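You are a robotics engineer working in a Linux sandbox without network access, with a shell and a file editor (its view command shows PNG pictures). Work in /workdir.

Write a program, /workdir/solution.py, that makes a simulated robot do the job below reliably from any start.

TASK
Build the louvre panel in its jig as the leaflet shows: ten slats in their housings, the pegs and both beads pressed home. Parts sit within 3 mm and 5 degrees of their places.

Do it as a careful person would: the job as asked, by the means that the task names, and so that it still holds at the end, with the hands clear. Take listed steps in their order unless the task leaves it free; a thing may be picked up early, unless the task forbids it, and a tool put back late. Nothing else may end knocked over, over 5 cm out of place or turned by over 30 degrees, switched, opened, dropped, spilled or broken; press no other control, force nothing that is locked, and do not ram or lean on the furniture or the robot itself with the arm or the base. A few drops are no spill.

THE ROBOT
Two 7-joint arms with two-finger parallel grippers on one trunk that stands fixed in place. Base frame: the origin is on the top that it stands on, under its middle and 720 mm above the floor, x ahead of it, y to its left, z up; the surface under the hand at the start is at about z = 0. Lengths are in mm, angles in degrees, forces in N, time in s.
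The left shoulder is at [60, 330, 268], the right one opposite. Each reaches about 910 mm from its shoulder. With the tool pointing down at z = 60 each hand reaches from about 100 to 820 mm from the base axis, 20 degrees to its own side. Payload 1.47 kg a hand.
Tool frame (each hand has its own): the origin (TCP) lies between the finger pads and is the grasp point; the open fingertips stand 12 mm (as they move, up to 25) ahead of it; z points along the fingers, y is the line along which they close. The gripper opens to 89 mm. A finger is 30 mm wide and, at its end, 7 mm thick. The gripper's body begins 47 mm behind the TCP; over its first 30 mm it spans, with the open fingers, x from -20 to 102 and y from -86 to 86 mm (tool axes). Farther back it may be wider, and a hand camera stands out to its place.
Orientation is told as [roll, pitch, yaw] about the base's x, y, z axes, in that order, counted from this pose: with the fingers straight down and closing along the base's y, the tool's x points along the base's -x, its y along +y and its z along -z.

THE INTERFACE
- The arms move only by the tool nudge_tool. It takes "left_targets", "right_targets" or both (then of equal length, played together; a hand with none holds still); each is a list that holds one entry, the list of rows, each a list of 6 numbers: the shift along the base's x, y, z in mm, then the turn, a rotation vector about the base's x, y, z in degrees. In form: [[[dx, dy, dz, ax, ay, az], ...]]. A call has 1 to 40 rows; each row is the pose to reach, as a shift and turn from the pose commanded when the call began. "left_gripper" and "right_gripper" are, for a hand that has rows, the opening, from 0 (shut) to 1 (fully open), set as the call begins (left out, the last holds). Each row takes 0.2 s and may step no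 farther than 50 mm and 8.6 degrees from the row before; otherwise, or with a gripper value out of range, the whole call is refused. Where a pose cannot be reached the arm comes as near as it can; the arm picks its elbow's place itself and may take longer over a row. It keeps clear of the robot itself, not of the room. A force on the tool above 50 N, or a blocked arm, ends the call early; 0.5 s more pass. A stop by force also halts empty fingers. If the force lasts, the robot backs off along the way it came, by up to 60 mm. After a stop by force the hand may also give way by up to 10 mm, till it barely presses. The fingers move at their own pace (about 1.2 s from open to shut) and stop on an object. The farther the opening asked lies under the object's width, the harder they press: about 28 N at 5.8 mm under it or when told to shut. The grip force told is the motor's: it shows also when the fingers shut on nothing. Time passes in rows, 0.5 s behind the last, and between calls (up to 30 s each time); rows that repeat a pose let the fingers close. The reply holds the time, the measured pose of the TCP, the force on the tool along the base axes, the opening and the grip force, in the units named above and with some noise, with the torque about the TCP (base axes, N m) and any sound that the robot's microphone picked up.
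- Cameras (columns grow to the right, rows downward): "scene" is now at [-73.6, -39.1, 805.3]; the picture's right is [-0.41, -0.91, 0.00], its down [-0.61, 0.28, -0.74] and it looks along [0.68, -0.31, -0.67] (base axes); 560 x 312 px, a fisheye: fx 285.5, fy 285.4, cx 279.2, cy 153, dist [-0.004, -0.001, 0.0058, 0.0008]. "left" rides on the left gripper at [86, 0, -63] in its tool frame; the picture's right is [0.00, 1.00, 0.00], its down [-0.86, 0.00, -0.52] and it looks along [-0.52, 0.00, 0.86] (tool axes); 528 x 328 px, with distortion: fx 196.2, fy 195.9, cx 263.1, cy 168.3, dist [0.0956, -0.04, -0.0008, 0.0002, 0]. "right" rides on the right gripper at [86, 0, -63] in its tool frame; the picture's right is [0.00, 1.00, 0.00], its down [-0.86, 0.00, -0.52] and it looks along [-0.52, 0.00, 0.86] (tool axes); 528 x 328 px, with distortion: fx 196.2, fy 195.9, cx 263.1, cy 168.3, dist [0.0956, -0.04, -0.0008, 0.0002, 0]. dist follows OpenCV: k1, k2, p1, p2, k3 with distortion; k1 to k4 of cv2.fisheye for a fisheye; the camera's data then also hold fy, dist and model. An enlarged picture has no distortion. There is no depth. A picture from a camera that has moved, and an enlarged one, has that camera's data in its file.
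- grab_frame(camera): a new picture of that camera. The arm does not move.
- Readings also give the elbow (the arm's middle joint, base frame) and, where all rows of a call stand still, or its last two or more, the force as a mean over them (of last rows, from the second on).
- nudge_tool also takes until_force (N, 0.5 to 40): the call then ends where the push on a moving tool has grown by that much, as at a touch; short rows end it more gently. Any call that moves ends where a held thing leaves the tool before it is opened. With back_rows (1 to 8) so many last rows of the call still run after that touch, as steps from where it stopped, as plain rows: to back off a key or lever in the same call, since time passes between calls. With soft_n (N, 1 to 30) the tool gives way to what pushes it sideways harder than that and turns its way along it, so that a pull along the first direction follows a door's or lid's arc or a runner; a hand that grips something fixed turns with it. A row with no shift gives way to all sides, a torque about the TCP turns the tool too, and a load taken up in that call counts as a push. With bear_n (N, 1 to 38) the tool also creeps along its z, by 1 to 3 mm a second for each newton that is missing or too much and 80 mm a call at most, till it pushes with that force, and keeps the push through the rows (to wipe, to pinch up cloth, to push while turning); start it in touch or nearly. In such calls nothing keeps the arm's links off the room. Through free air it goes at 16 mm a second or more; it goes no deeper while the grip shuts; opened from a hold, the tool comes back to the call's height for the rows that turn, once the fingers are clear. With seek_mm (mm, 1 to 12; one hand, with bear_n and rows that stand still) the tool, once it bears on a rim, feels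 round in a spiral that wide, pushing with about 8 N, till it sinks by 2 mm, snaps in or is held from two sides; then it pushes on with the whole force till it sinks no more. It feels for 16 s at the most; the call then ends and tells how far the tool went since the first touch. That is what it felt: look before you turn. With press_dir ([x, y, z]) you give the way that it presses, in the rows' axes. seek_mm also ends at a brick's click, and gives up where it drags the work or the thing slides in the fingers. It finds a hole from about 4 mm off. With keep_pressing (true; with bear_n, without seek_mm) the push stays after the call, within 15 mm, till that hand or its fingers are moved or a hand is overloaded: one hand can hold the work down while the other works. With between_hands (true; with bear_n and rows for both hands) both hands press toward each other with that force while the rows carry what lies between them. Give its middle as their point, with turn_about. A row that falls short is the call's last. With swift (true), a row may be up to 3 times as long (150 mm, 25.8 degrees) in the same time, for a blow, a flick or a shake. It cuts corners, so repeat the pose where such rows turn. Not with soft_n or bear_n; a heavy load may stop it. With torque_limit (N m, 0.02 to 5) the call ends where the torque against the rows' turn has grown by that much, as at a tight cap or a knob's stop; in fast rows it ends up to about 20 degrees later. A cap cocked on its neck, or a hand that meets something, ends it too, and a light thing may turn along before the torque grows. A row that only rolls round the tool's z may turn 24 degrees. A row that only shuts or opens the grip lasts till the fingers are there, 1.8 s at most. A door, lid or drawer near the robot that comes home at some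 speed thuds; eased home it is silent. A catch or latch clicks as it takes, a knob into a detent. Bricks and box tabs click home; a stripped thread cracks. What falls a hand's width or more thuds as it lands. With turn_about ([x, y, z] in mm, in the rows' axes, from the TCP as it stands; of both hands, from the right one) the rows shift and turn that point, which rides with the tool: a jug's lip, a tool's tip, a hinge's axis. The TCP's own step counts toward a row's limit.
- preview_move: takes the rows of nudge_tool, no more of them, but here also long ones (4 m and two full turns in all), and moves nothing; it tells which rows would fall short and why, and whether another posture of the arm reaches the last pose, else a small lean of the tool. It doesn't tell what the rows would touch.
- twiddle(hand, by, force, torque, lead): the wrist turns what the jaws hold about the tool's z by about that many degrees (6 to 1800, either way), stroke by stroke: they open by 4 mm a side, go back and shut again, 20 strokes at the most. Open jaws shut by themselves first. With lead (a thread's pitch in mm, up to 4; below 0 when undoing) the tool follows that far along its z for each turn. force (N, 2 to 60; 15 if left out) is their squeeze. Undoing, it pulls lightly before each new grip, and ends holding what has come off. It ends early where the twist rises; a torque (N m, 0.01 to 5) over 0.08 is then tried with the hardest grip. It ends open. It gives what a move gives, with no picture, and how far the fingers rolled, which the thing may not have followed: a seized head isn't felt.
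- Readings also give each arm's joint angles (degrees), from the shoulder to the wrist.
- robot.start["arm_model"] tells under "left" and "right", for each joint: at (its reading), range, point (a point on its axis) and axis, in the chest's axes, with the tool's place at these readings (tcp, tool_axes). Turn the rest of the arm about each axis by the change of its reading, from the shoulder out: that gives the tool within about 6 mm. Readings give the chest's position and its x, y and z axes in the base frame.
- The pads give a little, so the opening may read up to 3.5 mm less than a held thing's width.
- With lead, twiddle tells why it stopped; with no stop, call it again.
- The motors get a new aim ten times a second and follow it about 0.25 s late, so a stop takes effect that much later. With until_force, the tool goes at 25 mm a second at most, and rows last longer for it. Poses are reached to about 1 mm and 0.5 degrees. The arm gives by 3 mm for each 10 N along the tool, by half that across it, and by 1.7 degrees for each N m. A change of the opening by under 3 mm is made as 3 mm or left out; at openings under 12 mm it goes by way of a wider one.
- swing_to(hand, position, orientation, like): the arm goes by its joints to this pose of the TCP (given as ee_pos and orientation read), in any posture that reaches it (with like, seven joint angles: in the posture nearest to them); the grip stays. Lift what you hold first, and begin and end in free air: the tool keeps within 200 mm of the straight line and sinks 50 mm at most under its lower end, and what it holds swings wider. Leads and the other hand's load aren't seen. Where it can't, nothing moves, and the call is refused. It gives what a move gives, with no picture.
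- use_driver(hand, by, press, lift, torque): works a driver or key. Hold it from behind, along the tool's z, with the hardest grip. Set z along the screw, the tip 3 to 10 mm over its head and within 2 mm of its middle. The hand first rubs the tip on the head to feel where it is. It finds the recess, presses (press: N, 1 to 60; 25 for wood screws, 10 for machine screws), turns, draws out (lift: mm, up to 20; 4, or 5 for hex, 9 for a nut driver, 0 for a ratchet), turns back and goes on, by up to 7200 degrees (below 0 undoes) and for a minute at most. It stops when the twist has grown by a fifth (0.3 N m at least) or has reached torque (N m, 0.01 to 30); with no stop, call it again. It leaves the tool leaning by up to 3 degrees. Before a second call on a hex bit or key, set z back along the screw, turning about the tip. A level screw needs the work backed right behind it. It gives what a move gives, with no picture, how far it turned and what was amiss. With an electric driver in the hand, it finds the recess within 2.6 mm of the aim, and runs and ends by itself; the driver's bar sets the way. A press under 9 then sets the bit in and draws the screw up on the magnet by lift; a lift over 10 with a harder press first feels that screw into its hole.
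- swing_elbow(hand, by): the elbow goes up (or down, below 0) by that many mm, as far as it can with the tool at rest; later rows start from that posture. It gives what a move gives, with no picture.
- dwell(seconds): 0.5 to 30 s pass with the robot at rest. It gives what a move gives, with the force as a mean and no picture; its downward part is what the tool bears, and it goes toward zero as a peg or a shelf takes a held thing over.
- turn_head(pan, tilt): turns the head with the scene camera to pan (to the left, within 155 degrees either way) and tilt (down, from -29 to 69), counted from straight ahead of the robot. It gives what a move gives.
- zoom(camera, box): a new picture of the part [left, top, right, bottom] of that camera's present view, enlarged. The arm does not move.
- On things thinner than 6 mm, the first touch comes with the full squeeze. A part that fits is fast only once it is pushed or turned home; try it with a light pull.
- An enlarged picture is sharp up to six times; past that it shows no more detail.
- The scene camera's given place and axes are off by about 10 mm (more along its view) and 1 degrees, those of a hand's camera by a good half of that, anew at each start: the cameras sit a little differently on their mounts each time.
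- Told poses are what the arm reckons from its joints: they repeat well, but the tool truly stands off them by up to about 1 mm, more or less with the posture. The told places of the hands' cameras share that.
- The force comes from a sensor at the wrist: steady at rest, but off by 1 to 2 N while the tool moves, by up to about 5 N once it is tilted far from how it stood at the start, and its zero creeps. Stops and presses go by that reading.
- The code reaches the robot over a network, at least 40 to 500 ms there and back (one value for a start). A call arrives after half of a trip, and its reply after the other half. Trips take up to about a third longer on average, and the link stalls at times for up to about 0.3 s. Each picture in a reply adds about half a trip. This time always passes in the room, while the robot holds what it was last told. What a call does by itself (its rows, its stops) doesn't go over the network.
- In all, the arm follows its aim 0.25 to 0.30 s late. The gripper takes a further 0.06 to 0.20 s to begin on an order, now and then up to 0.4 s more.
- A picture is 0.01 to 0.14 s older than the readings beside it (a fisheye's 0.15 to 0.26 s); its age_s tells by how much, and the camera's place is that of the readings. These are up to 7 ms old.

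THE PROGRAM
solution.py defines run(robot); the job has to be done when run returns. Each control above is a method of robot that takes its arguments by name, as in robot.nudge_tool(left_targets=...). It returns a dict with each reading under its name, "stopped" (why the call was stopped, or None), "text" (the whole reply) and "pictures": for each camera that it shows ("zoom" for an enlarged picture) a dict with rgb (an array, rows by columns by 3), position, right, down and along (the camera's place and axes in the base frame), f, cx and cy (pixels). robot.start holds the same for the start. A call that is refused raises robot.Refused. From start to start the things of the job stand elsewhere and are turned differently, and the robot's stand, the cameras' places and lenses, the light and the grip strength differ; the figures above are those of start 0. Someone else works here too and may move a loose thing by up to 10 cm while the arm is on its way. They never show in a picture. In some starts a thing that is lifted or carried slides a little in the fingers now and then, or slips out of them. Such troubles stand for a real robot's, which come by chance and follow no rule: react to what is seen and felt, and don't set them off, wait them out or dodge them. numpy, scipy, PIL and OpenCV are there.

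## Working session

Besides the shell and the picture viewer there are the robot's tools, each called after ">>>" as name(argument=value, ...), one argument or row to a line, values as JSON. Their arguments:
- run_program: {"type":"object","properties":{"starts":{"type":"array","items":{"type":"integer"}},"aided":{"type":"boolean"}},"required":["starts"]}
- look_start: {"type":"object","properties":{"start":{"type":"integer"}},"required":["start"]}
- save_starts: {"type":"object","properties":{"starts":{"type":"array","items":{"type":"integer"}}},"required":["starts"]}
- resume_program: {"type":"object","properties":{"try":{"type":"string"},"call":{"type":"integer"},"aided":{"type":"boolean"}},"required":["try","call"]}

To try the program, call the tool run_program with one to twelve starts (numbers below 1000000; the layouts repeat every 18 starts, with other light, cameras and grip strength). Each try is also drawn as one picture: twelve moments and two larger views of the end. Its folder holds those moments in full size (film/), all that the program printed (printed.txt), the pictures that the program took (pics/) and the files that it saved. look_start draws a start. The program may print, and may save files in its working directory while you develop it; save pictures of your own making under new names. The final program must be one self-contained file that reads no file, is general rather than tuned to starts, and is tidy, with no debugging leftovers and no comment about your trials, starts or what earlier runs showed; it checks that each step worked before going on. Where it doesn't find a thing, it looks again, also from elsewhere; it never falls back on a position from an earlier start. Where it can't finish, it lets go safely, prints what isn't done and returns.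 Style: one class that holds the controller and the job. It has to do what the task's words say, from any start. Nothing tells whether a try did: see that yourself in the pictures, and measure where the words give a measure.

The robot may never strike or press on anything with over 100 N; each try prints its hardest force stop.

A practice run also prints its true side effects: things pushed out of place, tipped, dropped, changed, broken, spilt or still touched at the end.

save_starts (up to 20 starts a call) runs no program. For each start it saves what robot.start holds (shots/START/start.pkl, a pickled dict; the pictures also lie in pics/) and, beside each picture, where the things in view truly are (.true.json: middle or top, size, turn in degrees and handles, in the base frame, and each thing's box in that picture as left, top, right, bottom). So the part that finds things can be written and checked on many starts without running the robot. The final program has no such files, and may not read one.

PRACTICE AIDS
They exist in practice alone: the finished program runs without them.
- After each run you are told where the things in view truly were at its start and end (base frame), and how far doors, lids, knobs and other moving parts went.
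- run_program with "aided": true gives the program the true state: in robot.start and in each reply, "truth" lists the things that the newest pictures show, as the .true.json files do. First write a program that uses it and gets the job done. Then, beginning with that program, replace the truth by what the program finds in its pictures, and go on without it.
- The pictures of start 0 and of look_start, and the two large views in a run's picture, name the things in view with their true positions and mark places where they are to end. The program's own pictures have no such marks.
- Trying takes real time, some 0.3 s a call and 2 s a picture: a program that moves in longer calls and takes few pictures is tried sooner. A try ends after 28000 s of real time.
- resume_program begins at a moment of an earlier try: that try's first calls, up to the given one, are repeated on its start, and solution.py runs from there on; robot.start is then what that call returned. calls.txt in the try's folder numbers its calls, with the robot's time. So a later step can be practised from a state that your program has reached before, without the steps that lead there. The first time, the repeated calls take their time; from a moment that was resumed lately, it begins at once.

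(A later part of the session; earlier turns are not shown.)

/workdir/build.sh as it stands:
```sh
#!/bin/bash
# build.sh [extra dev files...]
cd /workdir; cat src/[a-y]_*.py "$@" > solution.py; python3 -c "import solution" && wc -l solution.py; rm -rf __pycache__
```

```bash
cd /workdir; sed -n 290,560p src/f_job.py
```

```text
        boxes, world, options = solid([part]), solid(self.known(part)), []
        end, far = apply(part.pose, np.outer(SIDES, part.shape.half * X))[::SIDES[variant % 2]]
        out = unit((end - far) * (1, 1, 0))
        for hand, side, aside, sink in product(OTHER, SIDES, range(-12, 13, 4), (-2, 0, 2, 4)):
            tip = end + 7 * out + aside * np.cross(Z, out) - sink * Z
            tool = pointing(tip, np.degrees(np.arctan2(out[1], out[0])) - 90 * side, 25 * np.cross(Z, out))
            tool = tool @ frame((0, -22 * side, -tip_reach(44)))
            options.append((strain(hand, tool) + cramp(gap(swept(tool, 44), world) + 2) + abs(aside) / 4 - sink, hand, tool))
        cost, hand, tool = min(options, key=lambda option: option[0])
        if cost == np.inf:
            return
        self.travel(hand, backed(tool, 45), 44)
        if self.move(hand, tool, step=2, until_force=3):
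            self.shift(hand, Z)
        if self.shift(hand, -60 * out, step=2, until_force=5):
            lift = min(part.shape.half[0] / 2, 36)
            self.shift(hand, lift * Z, step=1.5, bear_n=6, press_dir=(-out).tolist())
            swings = [[frame(far, side * angle * Z) @ frame(-far) for angle in range(2, 23, 2)] for side in SIDES]
            swing = max(swings, key=lambda turns: gap(frame(14 * Z) @ turns[-1] @ boxes, world))
            self.move(hand, *(swing @ self.aim[hand]), until_force=6)
            self.shift(hand, -lift / 2 * Z, step=2, until_force=4)
        self.shift(hand, 12 * out, step=3, until_force=6)
        self.shift(hand, 60 * Z, step=15)

    def over(self, seat, distance):
        """The tool's pose that has the held part so far out of the seat."""
        return self.jig.pose @ frame(distance * seat.way) @ seat.pose @ self.hold.pose

    def way_out(self, seat):
        return self.jig.pose[:3, :3] @ seat.way

    def height(self, part, seat):
        """How far the part is from the end of its way into the seat."""
        return (part.pose - self.jig.pose @ seat.pose)[:3, 3] @ self.way_out(seat)

    def entered(self, part, seat):
        """Whether both ends of the part are in line with the seat and far enough in."""
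        home, ends = self.jig.pose @ seat.pose, np.outer(SIDES, part.shape.half * X)
        aside = np.cross(apply(part.pose, ends * np.sign(part.pose[:3, 0] @ home[:3, 0])) - apply(home, ends), self.way_out(seat))
        return self.height(part, seat) < seat.play and norm(aside, axis=1).max() < 4 and same(part.shape, part.pose, home, 50, 15)

    def spiral_in(self, seat, short):
        """Lowers the held part and, where it meets a rim, feels round for the way in.

        A peg that finds the rail's hole out of line draws the rail over the stile's hole.
        """
        part, hand = self.hold.part, self.hold.hand
        self.move(hand, self.over(seat, seat.hover))
        self.move(hand, self.over(seat, short - 2), step=2, until_force=5)
        if self.height(part, seat) > short + 2.5:
            self.move(hand, rest=10, bear_n=10, seek_mm=seat.seek, press_dir=(-self.way_out(seat)).tolist())
            height = self.height(part, seat)
            if height < short + 4 and not seat.snap:
                self.move(hand, self.over(seat, short + 0.5), step=1, until_force=4)
            elif part.shape is PEG and height < seat.play and norm((self.over(seat, height) - self.tool(hand))[:3, 3]) > 2:
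                self.shift(hand, 5 * Z)
                self.move(hand, self.over(seat, height + 5), step=1, until_force=10)
                self.move(hand, self.over(seat, short - 2), step=2, until_force=5)

    def sidle_in(self, seat, short):
        """Lowers a part that just fits between the stiles, stepping away from whichever end catches."""
        part, hand, aside = self.hold.part, self.hold.hand, frame(self.jig.pose[:3, :3] @ seat.aside)
        for _ in range(8):
            self.move(hand, aside @ self.over(seat, seat.hover), step=7, rest=2)
            idle = np.array(self.reading[hand + '_torque'])
            self.move(hand, aside @ self.over(seat, short - 2), step=2, until_force=5)
            if self.height(part, seat) < seat.play:
                if seat.aside.any():
                    self.move(hand, self.over(seat, self.height(part, seat) + 0.5), step=0.7, until_force=4)
                return
            self.shift(hand, -1.2 * self.way_out(seat), rest=3, until_force=10)
            twist = (self.reading[hand + '_torque'] - idle) @ self.jig.pose[:3, 1]
            self.hold.pose = frame(0.8 * np.sign(twist) * X) @ self.hold.pose

    def insert(self, seat):
        """Lines the held part up over its seat, feels it in and lets go."""
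        hold, part, hand = self.hold, self.hold.part, self.hold.hand
        hold.pose = self.way_to_seat(hold, seat, solid(self.known(part)), part.shape.alike)[1] @ hold.pose
        self.travel(hand, self.over(seat, seat.hover + 20))
        for distance in (seat.hover + 20, seat.hover):
            self.move(hand, self.over(seat, distance), step=7)
            if self.track_frame(self.track_load(), self.over(seat, 0)[:3, 3]) < self.SEEN:
                raise RuntimeError('the frame is not where it was')
            cost, _, short = self.way_to_seat(hold, seat, solid(self.known(part)), FLIPS[:1])
            if cost == np.inf:
                return
        self.snapped = self.balked = False
        (self.spiral_in if seat.seek else self.sidle_in)(seat, short)
        height = self.height(part, seat)
        if height > max(seat.play, short + 2.5) and not self.snapped:
            self.shift(hand, (seat.hover + 20 - height) * self.way_out(seat), step=7)
            raise RuntimeError('it does not go in')
        self.release(seat.opening, self.way_out(seat))
        if seat.snap:
            part.pose = self.jig.pose @ frame(min(height, seat.play - 1) * seat.way) @ seat.pose
        else:
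            self.check_seat(part, seat, hand)

    def check_seat(self, part, seat, hand):
        """Measures a part that should be in the seat."""
        views, axes = self.look_over(hand, part), frame(seat.pose[:3, 3], upright(seat.way))
        self.track_frame(views, part.pose[:3, 3])
        starts = self.jig.pose @ axes @ IN_SEAT @ inv(axes) @ seat.pose
        if self.refit(part, views, (1, 1, 4, 1, 1, 1), starts, self.jig.pose @ axes) < self.SEEN:
            self.lose(part)
            raise RuntimeError(f'the {part.shape.name} is not in its place')
        self.tell_apart(part, views)

    def press(self, part, seat, force):
        """Feels for the part's middle with shut fingers and presses on it if it has entered.

        Returns the hand and the height at which that ended.
        """
        way = self.way_out(seat)
        top = apply(self.jig.pose, seat.pose[:3, 3]) + way * (21 if part.shape is PEG else part.shape.half[2])
        tools = [(hand, backed(pointing(top, yaw, upright(way)), tip_reach(0))) for hand in OTHER
                 for yaw in ((0, 180) if part.shape is SLAT else (90, 180, 270))]
        hand, tool = min(tools, key=lambda option: strain(*option) + norm(self.aim[option[0]][:3, 3] - top) / 100)
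        self.travel(hand, backed(tool, seat.play + 35), 0)
        self.move(hand, backed(tool, seat.play + 12), step=10)
        touched = self.move(hand, backed(tool, -4), step=2, until_force=3)
        if touched and (self.tool(hand) - tool)[:3, 3] @ way < (3.5 if part.shape is BEAD else seat.play):
            self.move(hand, rest=20, bear_n=force, soft_n=2)
            self.move(hand, rest=5, bear_n=4, soft_n=2)
        height = (self.tool(hand) - tool)[:3, 3] @ way
        self.shift(hand, 75 * way, step=15)
        return hand, height

    def drive_home(self, part, seat):
        """Finishes a part that has entered its seat."""
        if seat.snap:
            height = self.press(part, seat, seat.snap)[1]
            if not (self.snapped or part.shape is PEG and -3 < height < 1):
                self.balked = True
                self.lose(part)
                raise RuntimeError('it did not snap in')
            if height > 2.5:
                raise RuntimeError('it is not home')
        elif self.height(part, seat) > 2:
            self.check_seat(part, seat, self.press(part, seat, 6)[0])
            if not self.entered(part, seat) or self.height(part, seat) > 2:
                raise RuntimeError('it is not home')
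        part.pose, part.seat, self.snapped = self.jig.pose @ seat.pose, seat, False

    # The job

    def advance(self, seat):
        """Takes the next step towards filling the seat."""
        if self.hold:
            holds = self.hold.exact and self.hold.part.shape is seat.shape and self.plan(self.hold.part, seat)
            if not holds:
                return self.lay_down()
            return self.hand_over(holds[1]) if len(holds) > 1 else self.insert(seat)
        if self.snapped and self.latest.shape is seat.shape:
            return self.drive_home(self.latest, seat)
        for part in self.loose(seat.shape) + self.loose():
            if part.pose is None and not part.sought:
                return self.find(part)
        parts = [part for part in self.loose(seat.shape) if part.pose is not None]
        for part in parts:
            if self.entered(part, seat) and not self.balked:
                return self.drive_home(part, seat)
        way_in = np.concatenate([self.jig.pose @ frame(out * seat.way) @ seat.pose @ seat.shape.boxes for out in (0, 25, 50)])
        parts = [part for part in self.loose() if gap(solid([part]), way_in) < 3] or parts
        parts.sort(key=lambda part: norm((part.pose - self.jig.pose @ seat.pose)[:3, 3]) - 20 * part.pose[2, 3])
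        for part in parts:
            if part.shape is PEG:
                part.pose = along(apply(part.pose, [[0 * X, X + 1e-3 * Y]]))[0]
            holds = part.shape is seat.shape and self.plan(part, seat)
            if holds:
                return self.pick(holds[0])
        return self.make_room(parts, seat.shape)

    def make_room(self, parts, form):
        """Where none of the parts can be built in as it lies: moves one of them, or else what lies next to them."""
        neighbours = [other for other in self.loose() if other.shape is not form and gap(solid([other]), solid(parts)) < 20]
        chains = [chain for part in parts for chain in self.ways_to_pick(part, pinches(part.shape, part.pose))]
        chains = chains or [chain for other in neighbours for chain in self.ways_to_pick(other, other.shape.grips)]
        if chains:
            return self.pick(min(chains, key=lambda chain: chain[0])[1][0])
        if parts:
            self.shoves += 1
            (self.pry, self.drag)[self.shoves % 2](parts[0], self.shoves // 2)
        for part in self.loose(form) + parts:
            part.sought = False
            if part.pose is not None:
                self.lose(part)
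        raise RuntimeError(f'no {form.name} can be taken')

    def fill(self, seat):
        """Works on the seat till it is filled or too much has gone wrong; returns whether it is filled."""
        troubles = 0
        for _ in range(60):
            if self.filled(seat) or troubles == 12:
                break
            try:
                self.advance(seat)
            except (RuntimeError, self.robot.Refused) as trouble:
                print(f'{seat.name}: {trouble}')
                troubles += 1
                if troubles % 3 == 0:
                    with suppress(RuntimeError, self.robot.Refused):
                        if self.hold:
                            self.lay_down()
                        self.find_frame()
                        self.take_stock()
        return self.filled(seat)

    def inspect(self, seats):
        """Looks the seats over once more; a part that isn't seen at home there counts as loose again."""
        points = apply(self.jig.pose, [(0, -110, 30), (0, 110, 30)])
        views = [view for point in points for view in self.look_at(nearer(self.jig.pose[:3, 3]), point, 190)]
        self.track_frame(views, self.jig.pose[:3, 3])
        for part, seat in [(part, seat) for part in self.parts for seat in seats if part.seat is seat and not seat.snap]:
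            home = part.pose
            if self.align([part], views, (1,) * 6, (1.5, 0.7)) > self.SEEN and same(part.shape, part.pose, home, 2, 4):
                part.pose = home
            else:
                part.pose, part.seat = home, None
                with suppress(RuntimeError):
                    self.check_seat(part, seat, nearer(home[:3, 3]))

    def complete(self, seats):
        """Fills the seats in their order and checks them; returns whether they all hold their parts."""
        if not all(self.fill(seat) for seat in seats):
            return False
        if not seats[-1].snap:
            self.inspect(seats)
        return all(self.fill(seat) for seat in seats)

    def attempt(self, stage, *arguments):
        """Runs a stage of the job, again if it is cut short; returns whether it is done."""
        for _ in range(3):
            try:
                return stage(*arguments)
            except (RuntimeError, self.robot.Refused) as trouble:
                print(f'Cut short: {trouble}')
        return False

    def build(self):
        if self.attempt(self.set_up):
            all(self.attempt(self.complete, seats) for seats in (SEATS[:4], SEATS[4:18], SEATS[18:]))
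        for let_go in (self.lay_down, self.set_down):
            with suppress(RuntimeError, self.robot.Refused):
                if self.hold:
                    let_go()
        for hand in OTHER:
            with suppress(RuntimeError, self.robot.Refused):
                self.park(hand)
        missing = [seat.name for seat in SEATS if not self.filled(seat)]
        print('Not done: ' + ', '.join(missing) if missing else 'The panel is built.')


def run(robot):
    Louvre(robot).build()
```

```bash
cd /workdir; cat dev/z_log.py dev/z_gutter.py dev/z_drop.py dev/sum.py dev/h.py dev/p3.py dev/edit.py
```

```text
# ---- development only ----
import sys, time, functools, traceback, pickle
np.set_printoptions(precision=1, suppress=True, linewidth=220)
_depth = [0]
def _six(T): return np.r_[T[:3, 3], turn_of(T)]
def _say(*a): print(' ' * _depth[0] + ' '.join(str(x) for x in a), file=_LOG)
def _true(self, part):
    ts = [t for t in getattr(self, '_truth', []) if part.shape.name.split()[-1] in t['name'] and (('hinge' in t['name']) == ('hinge' in part.shape.name))]
    if not ts or part.pose is None: return ''
    t = min(ts, key=lambda t: norm(np.array(t['centre']) - part.pose[:3, 3]))
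    return 'err %s yaw %s tilt %s' % (part.pose[:3, 3] - t['centre'], t.get('yaw'), t.get('tilt'))
def _desc(x):
    if isinstance(x, Record):
        if hasattr(x, 'hand') and hasattr(x, 'part'): return '%s %s %s w%.0f o%.0f of %s' % (x.hand, 'grip' if x.exact else 'PINCH', _six(x.pose @ DOWN), x.width, x.opening, _desc(x.part))
        if hasattr(x, 'hover'): return x.name
        if hasattr(x, 'shape'): return '%s@%s' % (x.shape.name, None if x.pose is None else _six(x.pose))
        return '.'
    if isinstance(x, list): return '[%d]' % len(x)
    if isinstance(x, np.ndarray): return str(_six(x)) if x.shape == (4, 4) else (str(x) if x.size < 7 else '..')
    if isinstance(x, float): return '%.2f' % x
    return str(x)
def _wrap(name, before=True, after=None):
    f = getattr(Louvre, name)
    @functools.wraps(f)
    def g(self, *a, **k):
        if before: _say('>', name, *map(_desc, a), 't=%.0f' % self.reading['clock'])
        _depth[0] += 1; t0 = time.process_time()
        try: r = f(self, *a, **k)
        except RuntimeError as e:
            if before: _say('!!', name, e)
            raise
        finally: _depth[0] -= 1
        if after: after(self, r, time.process_time() - t0, *a, **k)
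        return r
    setattr(Louvre, name, g)
for _n in ('pick', 'hand_over', 'insert', 'lay_down', 'press', 'find', 'fill', 'drag', 'pry'): _wrap(_n)
_wrap('calibrate', True, lambda s, r, t, h: _say('mount', r, _six(s.mount[h]), 'jig', _six(s.jig.pose), 'cast', s.cast[h] * 100))
_wrap('calibrate_head', False, lambda s, r, t: _say('head', _six(s.mount['scene']), s.cast['scene'] * 100, '%.1fs' % t))
_wrap('search', False, lambda s, r, t, p, v, *a: _say('search %.2f' % r, _desc(p), _true(s, p) if p.shape is not LOADED_JIG else '', '%.1fs' % t))
_wrap('refit', False, lambda s, r, t, p, v, *a: _say('refit %.2f last %.2f' % (r, s.agreement([p], v[-1:])), _desc(p), _true(s, p), '#%d' % s._calls))
_wrap('track_load', False, lambda s, r, t: _say(' held', _six(s.hold.pose @ DOWN)))
_wrap('track_frame', False, lambda s, r, t, *a: _say('frame %.2f' % r, np.round(_six(s.jig.pose)[[0, 1, 5]], 2).tolist()))
_wrap('take_stock', True, lambda s, r, t: _say('stock missing', [p.shape.name for p in s.loose() if p.pose is None], '%.1fs' % t))
_wrap('inspect', True, lambda s, r, t, seats: _say('unfilled', [x.name for x in seats if not s.filled(x)]))
_wrap('plan', False, lambda s, r, t, p, seat: (len(r) != 1 or t > 2) and _say('plan', _desc(p), '%.1fs' % t, *['\n      %s %s w%.0f' % (h.hand, _six(h.pose @ DOWN), h.width) for h in r]))
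_wrap('check_seat', False, lambda s, r, t, p, seat, h: _say('height %.1f' % s.height(p, seat), s.entered(p, seat), 'yaw %.0f' % turn_of(p.pose)[2]))
def _called(s, r, t, control, **k):
    s._calls = getattr(s, '_calls', 0) + 1
    if r.get('truth') is not None and control == 'grab_frame': s._truth = r['truth']
    if control == 'swing_to': _say('SWING', k['hand'], r[k['hand'] + '_joint angles'], r['stopped'])
    if control == 'nudge_tool':
        h = 'left' if 'left_targets' in k else 'right'
        J = np.round(r[h + '_joint angles']).astype(int)
        extra = [l for l in r['text'].split('\n') if not l.startswith(('left', 'right', 'chest', 'head', 'clock', 'stopped'))]
        opts = {a: b for a, b in k.items() if a in ('until_force', 'bear_n', 'seek_mm')}
        if opts or r['stopped'] or extra or J[1] > 49 or J[5] < 12 or abs(J[6]) > 165 or k.get(h + '_gripper') == 0:
            _say('.', '#%d' % s._calls, h[0], opts or '', r[h + '_ee_pos'], 'F', r[h + '_contact_force'], 'T', r[h + '_torque'], 'w', r[h + '_grip_width'], 'J', J.tolist(),
                 (r['stopped'] or '').replace('stopped in ', '').replace('the force on the tool changed by as much as was asked', 'TOUCH')[:70], extra or '')
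_wrap('call', False, _called)
_pics = [0]
def _made(s, r, t, *a): r.index = _pics[0]; _pics[0] += 1
_wrap('make_view', False, _made)
_FORMS = [HINGE_STILE, STILE, RAIL, SLAT, BEAD, PEG]
def _dumping(name):
    f = getattr(Louvre, name)
    def g(self, part, views, *a, **k):
        if self.parts and any(part is p for p in self.parts):
            with open('dump.pkl', 'ab') as out:
                pickle.dump(dict(name=name, call=self._calls, mount=self.mount, cast=self.cast, jig=self.jig.pose, part=[p is part for p in self.parts].index(True),
                                 parts=[(p.pose, p.seat and p.seat.name) for p in self.parts], views=[(v.camera, v.index, v.gripper.astype(np.float32)) for v in views],
                                 args=a[:1], pose=part.pose, truth=getattr(self, '_truth', None), held=bool(self.hold)), out)
        return f(self, part, views, *a, **k)
    setattr(Louvre, name, g)
_dumping('search'); _dumping('refit')
def run(robot):
    global _LOG
    _LOG = open('log.txt', 'w', buffering=1)
    if 'scene' not in robot.start.get('pictures', {}) or 'left_ee_pos' not in robot.start:
        robot.start = {**robot.dwell(seconds=0.5), 'pictures': {'scene': None}}
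    L = Louvre(robot)
    try: _main(L)
    except Exception:
        traceback.print_exc(file=_LOG); print(traceback.format_exc()[-600:])
    _say('END t=%.0f calls %d cpu %.0f' % (L.reading['clock'], L._calls, time.process_time()))
def _main(L): L.build()
import random
_rng = random.Random()
_insert0 = Louvre.insert
def _insert(self, seat):
    part, hand = self.hold.part, self.hold.hand
    if part.shape is SLAT and not getattr(part, 'dropped', False) and abs(part.pose[2, 2]) > .9:
        part.dropped = True
        place = self.jig.pose @ frame((_rng.uniform(-35, 35), _rng.uniform(203, 218), _rng.uniform(65, 85)), _rng.uniform(-45, 0) * X)
        turn = max(SLAT.alike, key=lambda t: np.trace((inv(part.pose) @ place @ t)[:3, :3]))
        self.travel(hand, place @ turn @ self.hold.pose)
        _say('DROP', _desc(part))
        self.hold = None; self.move(hand, opening=22); self.lose(part)
        raise RuntimeError('dropped')
    return _insert0(self, seat)
Louvre.insert = _insert
_advance0 = Louvre.advance
def _advance(self, seat):
    hidden = []
    if seat.shape is SLAT and any(getattr(p, 'dropped', False) for p in self.loose(SLAT)):
        plan0 = self.plan
        self.plan = lambda part, seat: plan0(part, seat) if getattr(part, 'dropped', False) else []
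        room0 = self.make_room
        self.make_room = lambda parts, form: room0([p for p in parts if getattr(p, 'dropped', False)], form)
    try: return _advance0(self, seat)
    finally: vars(self).pop('plan', None); vars(self).pop('make_room', None)
Louvre.advance = _advance
def _main(L):
    L.set_up()
    print([L.fill(seat) for seat in SEATS[:8]])
    for p in L.parts: 
        if p.shape is SLAT and (inv(L.jig.pose) @ p.pose)[1, 3] < 260: p.dropped = False
    for seat in SEATS[8:18]:
        if not L.fill(seat): break
import random
_rng = random.Random()
_P = {'closing stile': 0.4, 'rail': 0.4, 'peg': 0.45, 'slat': 0.45, 'bead': 0.6, 'hinge stile': 0}
_call0 = Louvre.call
def _call(self, control, **k):
    h = self.hold and self.hold.hand
    if control == 'nudge_tool' and h and h + '_targets' in k and len(k) == 1:
        rows, part = k[h + '_targets'][0], self.hold.part
        if not hasattr(self.hold, 'fuse'):
            part.drops = getattr(part, 'drops', 0)
            self.hold.fuse = _rng.randint(4, 36) if _rng.random() < _P[part.shape.name] * 0.5 ** part.drops else 1e9
        if self.hold.fuse <= len(rows):
            part.drops += 1
            _call0(self, control, **{h + '_targets': [rows[:max(self.hold.fuse, 1)]]})
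            _say('DROP', _desc(part))
            _call0(self, control, **{h + '_targets': [[[0] * 6] * 2], h + '_gripper': min((self.width(h) + 14) / 88.8, 1)})
            return {**self.reading, 'stopped': 'the held thing left the tool'}
        self.hold.fuse -= len(rows)
    return _call0(self, control, **k)
Louvre.call = _call
import sys,re,glob
for pat in sys.argv[1:]:
  for run in sorted(glob.glob('/workdir/runs/'+pat)):
    name=''; ev={}; lines=open(run+'/log.txt').read().split('\n'); out=[]
    for l in lines:
        m=re.match(r'> fill (.*) t=',l)
        if m: name=m.group(1)
        def add(k): ev.setdefault(name,[]).append(k)
        if "'seek_mm'" in l: add('s')
        if "'until_force': 10" in l: add('d')
        if '> hand_over' in l: add('H')
        if '> find' in l: add('F')
        if 'DROP' in l: add('*')
        if 'PINCH' in l and '> pick' in l: add('p')
        if '> lay_down' in l: add('L')
        if '> drag' in l: add('G')
        if 'JITTER' in l: add('j')
        if '> press' in l and name.startswith(('peg','bead')): add('.')
        if 'SWING' in l: add('W')
        if '> press' in l and not name.startswith(('peg','bead')): add('P')
        if '!!' in l and 'slipped' not in l: out.append('   %s: %s'%(name,l.strip()))
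        if l.strip().startswith('. #') and ('row ' in l) and 'TOUCH' not in l and 'sank' not in l and 'left the tool' not in l: out.append('   %s: %s'%(name,l.strip()[:230]))
        if 'unfilled' in l and '[]' not in l or 'Traceback' in l: out.append('   '+l)
    print(run.split('/')[-1],lines[-2],'|',' '.join('%s:%s'%(k.replace(' ',''),''.join(v)) for k,v in ev.items()))
    for o in out: print(o)
import sys,os,glob,json,pickle,time
import numpy as np
from PIL import Image
np.set_printoptions(precision=2,suppress=True,linewidth=200)
src=''.join(open(f).read() for f in sorted(glob.glob('/workdir/src/[a-y]_*.py')))
open('/tmp/lv.py','w').write(src); sys.path.insert(0,'/tmp')
from lv import *
CAM=np.eye(4); CAM[:3,:3]=np.array([[0,1,0],[-.856,0,-.517],[-.517,0,.856]]).T; CAM[:3,3]=[86,0,-63]
def loadpic(f):
    d=json.load(open(f[:-4]+'.json')); d={k:(np.array(v) if isinstance(v,list) else v) for k,v in d.items()}
    d['rgb']=np.array(Image.open(f).convert('RGB')); return d
def loadview(L,f,hand=None,opening=88.8):
    p=loadpic(f); T=frame(p['position']); T[:3,:3]=np.c_[p['right'],p['down'],p['along']]
    v=L.make_view(hand or ('left' if 'left' in os.path.basename(f) else 'right'),p,T@inv(CAM),opening); v.file=f; return v
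def overlay(L,view,things,scale=2,crop=None,colors=((255,0,255),(0,0,255),(255,0,0),(0,200,0))):
    im=cv2.resize(view.image.clip(0,255).astype(np.uint8),None,fx=scale,fy=scale,interpolation=cv2.INTER_CUBIC)
    al=[]
    for i,(t,e) in enumerate(zip(things,L.visible(things,view))):
        if not len(e): continue
        P=apply(t.pose,e[:,0]); W=e[:,1]@t.pose[:3,:3].T
        a=(L.project(view,P-W*.7)[0]+.5)*scale-.5; b=(L.project(view,P+W*.7)[0]+.5)*scale-.5; al.append(a)
        for p,q in zip(a,b): cv2.line(im,tuple((p*16).astype(int)),tuple((q*16).astype(int)),colors[i%len(colors)],1,cv2.LINE_AA,4)
    if crop is not None and al:
        al=np.concatenate(al); lo=np.maximum(al.min(0)-crop,0).astype(int); hi=(al.max(0)+crop).astype(int); im=im[lo[1]:hi[1],lo[0]:hi[0]]
    return im
def sheet(ims,out,W=1600):
    rows=[];cur=[];w=0
    for im in ims:
        if im.shape[1]>W: im=cv2.resize(im,None,fx=W/im.shape[1],fy=W/im.shape[1],interpolation=cv2.INTER_AREA)
        if w+im.shape[1]>W: rows.append(cur);cur=[];w=0
        cur.append(im);w+=im.shape[1]+2
    rows.append(cur); H=sum(max(i.shape[0] for i in r)+2 for r in rows); S=np.zeros((H,W,3),np.uint8); y=0
    for r in rows:
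        x=0
        for im in r: S[y:y+im.shape[0],x:x+im.shape[1]]=im[:,:W-x]; x+=im.shape[1]+2
        y+=max(i.shape[0] for i in r)+2
    Image.fromarray(S).save(out)
def six(T): return np.r_[T[:3,3],turn_of(T)]
def nominalF(start):
    k=start%18; return np.array([497,-127,0.])+{4:[0,-100,0],17:[0,-100,0],14:[0,-50,0],10:[-50,250,0]}.get(k,[0,0,0])

def dumps(run):
    out=[]
    with open(run+'/dump.pkl','rb') as f:
        while True:
            try: out.append(pickle.load(f))
            except EOFError: return out
def restore(run,d):
    class R: start=pickle.load(open('/workdir/shots/1/start.pkl','rb'))
    L=Louvre(R); L.put_jig(d['jig']); L.mount=d['mount']; L.cast=d['cast']
    L.parts=[Record(shape=f,pose=p,seat=next((s for s in SEATS if s.name==n),None)) for (f,_),(p,n) in zip(SUPPLY,d['parts'])]
    fs=sorted((f for f in glob.glob(run+'/pics/*.png') if not os.path.basename(f).startswith('000_') and not f.endswith('_scene.png')),key=lambda f:int(os.path.basename(f).split('_')[0]))
    vs=[]
    for h,i,g in d['views']:
        v=L.make_view(h,loadpic(fs[i])); v.gripper=g.astype(float); v.file=fs[i]; vs.append(v)
    return L,L.parts[d['part']],vs
from h import *
run=sys.argv[1]; D=dumps(run); ims=[]
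for c in map(int,sys.argv[2:]):
    d=next(d for d in D if d['call']==c); L,p,vs=restore(run,d); p.pose=d['pose']
    for v in vs:
        s=L.project(v,p.pose[:3,3])[0].astype(int); r=130 if v.camera!='scene' else 110; k=260/r/1.4
        x,y=np.clip(s-r,0,np.array(v.image.shape[1::-1])-2*r)
        raw=cv2.resize(v.image.clip(0,255).astype(np.uint8),None,fx=k,fy=k,interpolation=cv2.INTER_CUBIC); ov=overlay(L,v,[p],k)
        x,y,n=int(x*k),int(y*k),int(2*r*k); im=np.hstack([raw[y:y+n,x:x+n],ov[y:y+n,x:x+n]]).copy(); cv2.putText(im,str(c),(2,14),0,.5,(0,0,255),1); ims.append(im)
sheet(ims,'/workdir/pics/v1.png',1570)
def edit(path, *pairs):
    s=open(path).read()
    for a,b in pairs:
        assert s.count(a)==1,(path,a,s.count(a))
        s=s.replace(a,b)
    open(path,'w').write(s)
```

```bash
cd /workdir; sed -i "s/        if '> drag' in l: add('G')/        if '> drag' in l: add('G')\n        if '> pry' in l: add('Y')/" dev/sum.py; ./build.sh dev/z_log.py dev/z_gutter.py
```

```text
1675 solution.py
```

>>> run_program(
  starts=[62,65],
  aided=true,
)

```text
start 62: the program ran to its end; ended at 11488 s after 4585 calls; force stops 0; side effects: none; picture: runs/046_start62/film.png
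truly, at the start (base frame, mm): closing stile middle [660.0, -127.0, 32.0], turned 90.0 degrees; louvre rail middle [416.0, -563.0, 32.0], turned -83.0 degrees; louvre rail middle [467.0, -480.0, 32.0], turned 90.0 degrees; louvre slat middle [607.0, 118.0, 33.0], turned 90.0 degrees; louvre slat middle [607.0, 165.0, 33.0], turned 90.0 degrees; louvre slat middle [607.0, 212.0, 33.0], turned 90.0 degrees; louvre slat middle [607.0, 259.0, 33.0], turned 90.0 degrees; louvre slat middle [607.0, 306.0, 33.0], turned 90.0 degrees; louvre slat middle [437.0, 118.0, 33.0], turned 90.0 degrees; louvre slat middle [437.0, 165.0, 33.0], turned 90.0 degrees; louvre slat middle [437.0, 212.0, 33.0], turned 90.0 degrees; louvre slat middle [437.0, 259.0, 33.0], turned 90.0 degrees; louvre slat middle [437.0, 306.0, 33.0], turned 90.0 degrees; cover bead middle [437.0, -417.0, 26.0], turned 175.0 degrees; oak peg middle [637.0, -567.0, 39.0], turned 90.0 degrees; oak peg middle [637.0, -531.0, 39.0], turned 90.0 degrees
truly, at the end (base frame, mm): closing stile middle [579.0, -127.0, 32.0], turned 90.0 degrees; louvre rail middle [497.0, -296.0, 32.0], turned -90.0 degrees; louvre rail middle [497.0, 43.0, 32.0], turned 90.0 degrees; louvre slat middle [496.0, -254.0, 32.0], turned 90.0 degrees; louvre slat middle [497.0, -30.0, 32.0], turned 90.0 degrees; louvre slat middle [497.0, -86.0, 32.0], turned 90.0 degrees; louvre slat middle [497.0, -114.0, 32.0], turned 90.0 degrees; louvre slat middle [497.0, -142.0, 32.0], turned 90.0 degrees; louvre slat middle [497.0, -2.0, 32.0], turned 90.0 degrees; louvre slat middle [496.0, -58.0, 32.0], turned 90.0 degrees; louvre slat middle [496.0, -226.0, 32.0], turned 90.0 degrees; louvre slat middle [497.0, -170.0, 32.0], turned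 -90.0 degrees; louvre slat middle [497.0, -198.0, 32.0], turned -90.0 degrees; cover bead middle [437.0, -417.0, 26.0], turned 175.0 degrees; oak peg middle [415.0, -296.0, 39.0], turned 102.0 degrees; oak peg middle [579.0, -297.0, 39.0], turned 100.0 degrees
[True, True, True, True, True, True, True, True]
slat 1: dropped
slat 2: dropped
slat 2: no slat can be taken
slat 3: dropped
slat 4: dropped
slat 4: no slat can be taken
slat 5: dropped
slat 5: no slat can be taken
slat 6: dropped
slat 6: no slat can be taken
slat 6: the left hand fell short
slat 6: the left hand fell short
slat 7: the fingers missed the slat
slat 7: the right hand could not take the slat over
slat 7: the right hand could not take the slat over
slat 9: no slat can be taken
slat 9: the left arm was stopped on its way
slat 10: no slat can be taken
slat 10: the left hand fell short
slat 10: no slat can be taken

start 65: the program ran to its end; ended at 6405 s after 3023 calls; force stops 0; side effects: none; picture: runs/046_start65/film.png
truly, at the start (base frame, mm): closing stile middle [660.0, -127.0, 32.0], turned 90.0 degrees; louvre rail middle [454.0, -614.0, 23.0], turned -85.0 degrees; louvre rail middle [467.0, -480.0, 32.0], turned 90.0 degrees; louvre slat middle [607.0, 118.0, 33.0], turned 90.0 degrees; louvre slat middle [607.0, 165.0, 33.0], turned 90.0 degrees; louvre slat middle [607.0, 212.0, 33.0], turned 90.0 degrees; louvre slat middle [607.0, 259.0, 33.0], turned 90.0 degrees; louvre slat middle [607.0, 306.0, 33.0], turned 90.0 degrees; louvre slat middle [437.0, 118.0, 33.0], turned 90.0 degrees; louvre slat middle [437.0, 165.0, 33.0], turned 90.0 degrees; louvre slat middle [437.0, 212.0, 33.0], turned 90.0 degrees; louvre slat middle [437.0, 259.0, 33.0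], turned 90.0 degrees; louvre slat middle [437.0, 306.0, 33.0], turned 90.0 degrees; cover bead middle [522.0, -417.0, 26.0], turned -180.0 degrees; oak peg middle [637.0, -567.0, 39.0], turned 90.0 degrees; oak peg middle [637.0, -531.0, 39.0], turned 90.0 degrees
truly, at the end (base frame, mm): closing stile middle [579.0, -127.0, 32.0], turned 90.0 degrees; louvre rail middle [497.0, -297.0, 32.0], turned -90.0 degrees; louvre rail middle [497.0, 43.0, 32.0], turned 90.0 degrees; louvre slat middle [498.0, -2.0, 32.0], turned 90.0 degrees; louvre slat middle [472.0, 77.0, 39.0], turned 90.0 degrees; louvre slat middle [497.0, -58.0, 32.0], turned 90.0 degrees; louvre slat middle [497.0, -30.0, 32.0], turned 90.0 degrees; louvre slat middle [498.0, -86.0, 32.0], turned 90.0 degrees; louvre slat middle [498.0, -198.0, 32.0], turned 90.0 degrees; louvre slat middle [499.0, 105.0, 30.0], turned 89.0 degrees; louvre slat middle [496.0, -170.0, 32.0], turned 90.0 degrees; louvre slat middle [497.0, -114.0, 32.0], turned -90.0 degrees; louvre slat middle [496.0, -142.0, 32.0], turned -90.0 degrees; cover bead middle [522.0, -417.0, 26.0], turned 180.0 degrees; oak peg middle [415.0, -297.0, 39.0], turned 125.0 degrees; oak peg middle [579.0, -297.0, 39.0], turned 123.0 degrees
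[True, True, True, True, True, True, True, True]
slat 1: dropped
slat 1: no slat can be taken
slat 2: dropped
slat 2: the left hand fell short
slat 2: no slat can be taken
slat 3: dropped
slat 3: no slat can be taken
slat 4: dropped
slat 4: no slat can be taken
slat 5: dropped
slat 6: dropped
slat 7: no slat can be taken
slat 7: no slat can be taken
slat 7: the fingers missed the slat
slat 7: no slat can be taken
slat 7: dropped
slat 9: no slat can be taken
slat 9: dropped
slat 9: the fingers met something above the slat
slat 9: the fingers met something above the slat
slat 9: the fingers met something above the slat
slat 9: the fingers met something above the slat
slat 9: the fingers met something above the slat
slat 9: the fingers met something above the slat
slat 9: the fingers met something above the slat
slat 9: the fingers met something above the slat
slat 9: the fingers met something above the slat
slat 9: the fingers met something above the slat
```

```bash
cd /workdir; python3 dev/sum.py '046*' | cut -c1-260; grep -n -A14 '> pry' runs/046_start62/log.txt | cut -c1-230 | head -90
```

```text
046_start62 END t=11488 calls 4585 cpu 1204 | peg1:s. peg2:sd. peg3:s. peg4:s. slat1:*F slat2:*FGFFFFFFFFF slat3:*FpLF slat4:*FYFFFFFFF slat5:*FFFFGFFFFFF slat6:*FYFFFFFFFF slat7:pFHHLFH slat8:H slat9:GFFH slat10:FH
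   slat 6: !! find the left hand fell short
   slat 6: !! find the left hand fell short
   slat 7: !! pick the fingers missed the slat
   slat 7: !! hand_over the right hand could not take the slat over
   slat 7: !! hand_over the right hand could not take the slat over
   slat 9: . #4474 l  [187.3, 309.8, 275.3] F [-1.1, -0.9, -2.1] T [0.14, -0.18, 0.06] w 88.9 J [14, -76, -3, 157, -2, 100, -76] row 21 (left hand): the arm was blocked (arm near the robot's body); t ['stops so far: 1']
   slat 9: !! find the left arm was stopped on its way
   slat 10: !! find the left hand fell short
046_start65 END t=6405 calls 3023 cpu 844 | peg1:s. peg2:s. peg3:s. peg4:s. slat1:*FGFFFFFFFFFF slat2:*FYF slat3:*FGFFFFFFFF slat4:*FFYFFFFFFF slat5:*F slat6:*FHd slat7:GFFFFYFFFFFGFFFF*F slat9:YFF*FFFFFFF
   slat 2: !! find the left hand fell short
   slat 7: !! pick the fingers missed the slat
   slat 9: !! pick the fingers met something above the slat
   slat 9: !! pick the fingers met something above the slat
   slat 9: !! pick the fingers met something above the slat
   slat 9: !! pick the fingers met something above the slat
   slat 9: !! pick the fingers met something above the slat
   slat 9: !! pick the fingers met something above the slat
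   slat 9: !! pick the fingers met something above the slat
   slat 9: !! pick the fingers met something above the slat
   slat 9: !! pick the fingers met something above the slat
   slat 9: !! pick the fingers met something above the slat
372: > pry slat@[709.5 -23.3  13.   48.2  48.1  80.1] 1 t=2085
373-  . #879 r {'until_force': 3} [705.9, -95.9, 48.4] F [1.0, 0.3, 2.5] T [-0.16, 0.1, -0.01] w 44.0 J [5, 52, 13, 75, 19, 50, 1] row 21 (right hand): TOUCH; the commanded pose now lies on the row's l 
374-  . #880 r  [705.7, -96.0, 49.4] F [0.9, 0.3, 1.8] T [-0.17, 0.13, 0.0] w 44.0 J [5, 52, 13, 75, 19, 50, 1]  
375-  . #881 r {'until_force': 5} [705.9, -35.9, 49.6] F [0.8, 0.3, 1.8] T [-0.17, 0.12, 0.0] w 44.0 J [10, 56, 13, 69, 18, 50, 7]  
376-  . #882 r {'until_force': 6} [705.7, -48.2, 49.8] F [0.7, 0.3, 1.5] T [-0.16, 0.11, -0.01] w 44.0 J [9, 55, 13, 70, 18, 50, 6]  
377-  . #883 r  [705.1, -48.2, 109.1] F [1.0, 0.5, 1.5] T [-0.18, 0.14, 0.01] w 44.0 J [9, 50, 13, 69, 17, 56, 8]  
378- > find slat@None t=2110
379-  search 0.75 slat@[436.8 259.8  33.3   0.1   0.2  -0. ] err [-0.2  0.8  0.3] yaw 90.0 tilt 0 2.1s
380-  refit 0.67 last 0.67 slat@[436.7 259.9  33.5   0.    0.1  -0. ] err [-0.3  0.9  0.5] yaw 90.0 tilt 0 #896
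381- > find slat@None t=2144
382-  search 0.71 slat@[608.9 213.   33.6   0.2   0.2   0.2] err [1.9 1.  0.6] yaw 90.0 tilt 0 2.0s
383-  refit 0.74 last 0.71 slat@[606.9 213.2  33.6   0.2   0.1   0. ] err [-0.1  1.2  0.6] yaw 90.0 tilt 0 #913
384- > find slat@None t=2185
385-  search 0.73 slat@[436.8 306.7  32.8   0.5   0.5   0.1] err [-0.2  0.7 -0.2] yaw 90.0 tilt 0 1.9s
386-  refit 0.72 last 0.72 slat@[436.7 306.7  33.7  -0.    0.   -0. ] err [-0.3  0.7  0.7] yaw 90.0 tilt 0 #925
--
859: > pry slat@[ 510.    82.9   41.4    0.5 -113.6 -139.5] 2 t=7105
860-  . #2873 r {'until_force': 3} [439.4, 82.8, 70.6] F [-0.8, 1.4, 2.6] T [-0.26, 0.03, -0.06] w 44.0 J [18, 28, 36, 117, -63, 39, 9] row 23 (right hand): TOUCH; the commanded pose now lies on the row's l 
861-  . #2875 r {'until_force': 5} [499.5, 83.3, 72.0] F [-2.5, 1.2, 4.7] T [-0.2, 0.06, -0.03] w 44.0 J [17, 34, 34, 108, -62, 40, 1]  
862-  . #2876 r {'until_force': 6} [487.1, 83.9, 72.0] F [-0.3, 0.8, 3.5] T [-0.27, 0.01, -0.06] w 43.6 J [18, 33, 34, 110, -62, 40, 3]  
863- > find slat@None t=7140
864-  search 0.60 slat@[607.3 306.2  33.6  -0.4   0.3   0.2] err [0.3 0.2 0.6] yaw 90.0 tilt 0 1.8s
865-  refit 0.77 last 0.72 slat@[606.6 307.1  33.3  -0.    0.2  -0. ] err [-0.4  1.1  0.3] yaw 90.0 tilt 0 #2893
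866- > find slat@None t=7177
867-  search 0.48 slat@[708.2 261.9  10.6  68.7 -68.7 -69.6] err [101.2 -44.1 -22.4] yaw 90.0 tilt 0 1.6s
868-  refit 0.26 last 0.35 slat@[713.3 261.9  20.6  67.2 -68.2 -69.3] err [106.3 -44.1 -12.4] yaw 90.0 tilt 0 #2905
869-  search 0.47 slat@[708.2 270.5  10.9  69.9  69.9  69.1] err [101.2 -35.5 -22.1] yaw 90.0 tilt 0 1.6s
870-  refit 0.27 last 0.37 slat@[713.2 269.9  20.   69.8  71.6  67.4] err [106.2 -36.1 -13. ] yaw 90.0 tilt 0 #2911
871-  search 0.42 slat@[708.1 288.1  11.1  70.5  70.6  68.5] err [101.1 -17.9 -21.9] yaw 90.0 tilt 0 1.5s
872-  refit 0.27 last 0.36 slat@[713.2 289.2  20.2  69.6  71.3  67.4] err [106.2 -16.8 -12.8] yaw 90.0 tilt 0 #2917
873-  > take_stock t=7239
```

```bash
cd /workdir; grep -n -E '^ ?> (fill|pry|drag|pick|lay_down)|DROP' runs/046_start65/log.txt | sed -n '20,200p' | cut -c1-200
```

```text
204: > pick left grip [  0.    0.   34.1   0.    0.  180. ] w6 o24 of slat@[607.1 117.4  32.9  -0.1   0.2   0.3] t=752
220:> fill slat 2 t=784
221: > pick left grip [  0.    0.   34.1   0.    0.  180. ] w6 o24 of slat@[437.2 164.4  32.9  -0.1   0.1   0.3] t=784
226: DROP slat@[497.7  84.8  81.4 -29.4  -0.    0.1]
246: > pry slat@[180.  281.5  45.6  73.8 -25.7  22.6] 1 t=951
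319: > pick left grip [  0.    0.   34.1   0.    0.  180. ] w6 o24 of slat@[607.  258.4  32.9   0.1   0.4   0.3] t=1631
335:> fill slat 3 t=1670
337: > pick left grip [  0.    0.   34.1   0.    0.  180. ] w6 o24 of slat@[607.2 164.4  33.   -0.1   0.4   0. ] t=1670
342: DROP slat@[465.3  79.3  82.3 -18.1  -0.1   0.3]
347: > drag slat@[464.8  69.5  45.   39.6  -2.4  -0.7] 1 t=1714
420: > pick left grip [  0.    0.   34.1   0.    0.  180. ] w6 o24 of slat@[607.  211.3  33.2  -0.2   0.1  -0.1] t=2398
436:> fill slat 4 t=2435
439: > pick left grip [ 0.   0.  34.1  0.   0.   0. ] w6 o24 of slat@[ 437.6  210.8   34.1   -0.3   -0.5 -179.8] t=2435
444: DROP slat@[504.3  82.7  80.5  -0.2   4.2 179.9]
516: > pry slat@[502.4  75.2  49.   43.1  -2.5  -1.4] 2 t=3142
551: > pick left grip [  0.    0.   34.1   0.    0.  180. ] w6 o24 of slat@[607.  305.6  32.9   0.1   0.3   0.3] t=3444
567:> fill slat 5 t=3482
571: > pick left grip [  0.    0.   34.1   0.    0.  180. ] w6 o24 of slat@[437.3 257.9  33.5  -0.2   0.    0.2] t=3482
576: DROP slat@[469.9  89.7  66.3  -4.2  -0.    0.3]
580: > pick left grip [ 0.   0.  38.1  0.   0.   0. ] w6 o16 of slat@[467.4 111.6  38.3 -11.  -48.1 169.2] t=3527
596:> fill slat 6 t=3564
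600: > pick left grip [  0.    0.   34.1   0.    0.  180. ] w6 o24 of slat@[437.1 305.2  33.6   0.3   0.1   0. ] t=3564
605: DROP slat@[465.3  89.6  76.1 -28.4   0.1   0.1]
614: > pick left grip [-40.   22.5  -0.  -90.   -0.   -0. ] w36 o54 of slat@[464.8 121.4  35.2  14.4 137.5  92.5] t=3629
643:> fill slat 7 t=3700
648: > drag slat@[449.7  75.4  47.2  37.5  -2.2  -0.5] 2 t=3700
668: > pry slat@[449.3  75.7  45.1  32.4  -2.   -0.2] 3 t=3833
742: > pick left grip [ 20.    0.   38.1   0.    0.  180. ] w6 o12 of slat@[449.5  75.1  46.3  31.7  -2.7  -0.6] t=4525
814: > drag slat@[448.4  77.1  44.   38.2  -0.2  -3.3] 3 t=5138
857: > pick left grip [ 20.    0.   38.1   0.    0.  180. ] w6 o16 of slat@[452.   78.4  42.7  17.6  -3.3  -3.1] t=5533
862: DROP slat@[517.3  80.4  74.5  -5.3  -0.1  -0.6]
881: > pick left grip [  0.    0.   34.1   0.    0.  180. ] w6 o24 of slat@[517.5  73.8  41.8 -16.5  -1.7  -3.5] t=5722
897:> fill slat 8 t=5757
898: > pick left grip [-20.    0.   38.1   0.    0.    0. ] w6 o24 of slat@[492.8  94.4  30.5   4.8  72.4 157.5] t=5757
914:> fill slat 9 t=5793
917: > pry slat@[491.7  86.3  29.3   4.9  75.9 156.4] 4 t=5793
930: > pick left grip [ 0.   0.  38.1  0.   0.   0. ] w6 o24 of slat@[453.1  66.9  41.4  11.7   0.  178.9] t=5890
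935: DROP slat@[ 483.9   89.    83.8    0.1  -33.8 -176.5]
942: > pick left grip [-40.   18.5  -0.  -90.   -0.   -0. ] w36 o54 of slat@[477.4  77.3  39.1   3.6 155.5  67. ] t=5938
954: > pick left grip [ 40.   18.5  -0.   -0.  127.3 127.3] w36 o54 of slat@[477.5  76.7  39.2  45.  -11.8  -4.3] t=5998
965: > pick left grip [ 40.   18.5  -0.   -0.  127.3 127.3] w36 o54 of slat@[477.1  76.6  39.1  44.8 -11.7  -4.8] t=6037
976: > pick left grip [ 40.   18.5  -0.   -0.  127.3 127.3] w36 o54 of slat@[476.8  76.8  38.8  44.9 -11.7  -4.6] t=6075
988: > pick left grip [ 40.   22.5  -0.   -0.  127.3 127.3] w36 o54 of slat@[476.5  77.2  38.6  44.8 -11.2  -4.5] t=6134
999: > pick left grip [-40.  -22.5   0.   90.    0.    0. ] w36 o54 of slat@[475.8  77.2  38.5 -16.5 -67.1 161.4] t=6173
1010: > pick left grip [ 40.   22.5  -0.   -0.  127.3 127.3] w36 o54 of slat@[475.4  77.9  37.8  45.2 -10.4  -4.3] t=6211
1022: > pick left grip [ 40.   22.5  -0.   -0.  127.3 127.3] w36 o54 of slat@[474.8  77.2  38.4  44.8 -11.   -4.5] t=6269
1033: > pick left grip [ 40.   22.5  -0.   -0.  127.3 127.3] w36 o54 of slat@[474.4  76.9  38.9  44.7 -11.4  -4.6] t=6308
1044: > pick left grip [ 40.   22.5  -0.   -0.  127.3 127.3] w36 o54 of slat@[473.9  77.4  38.3  45.  -10.7  -4.5] t=6347
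```

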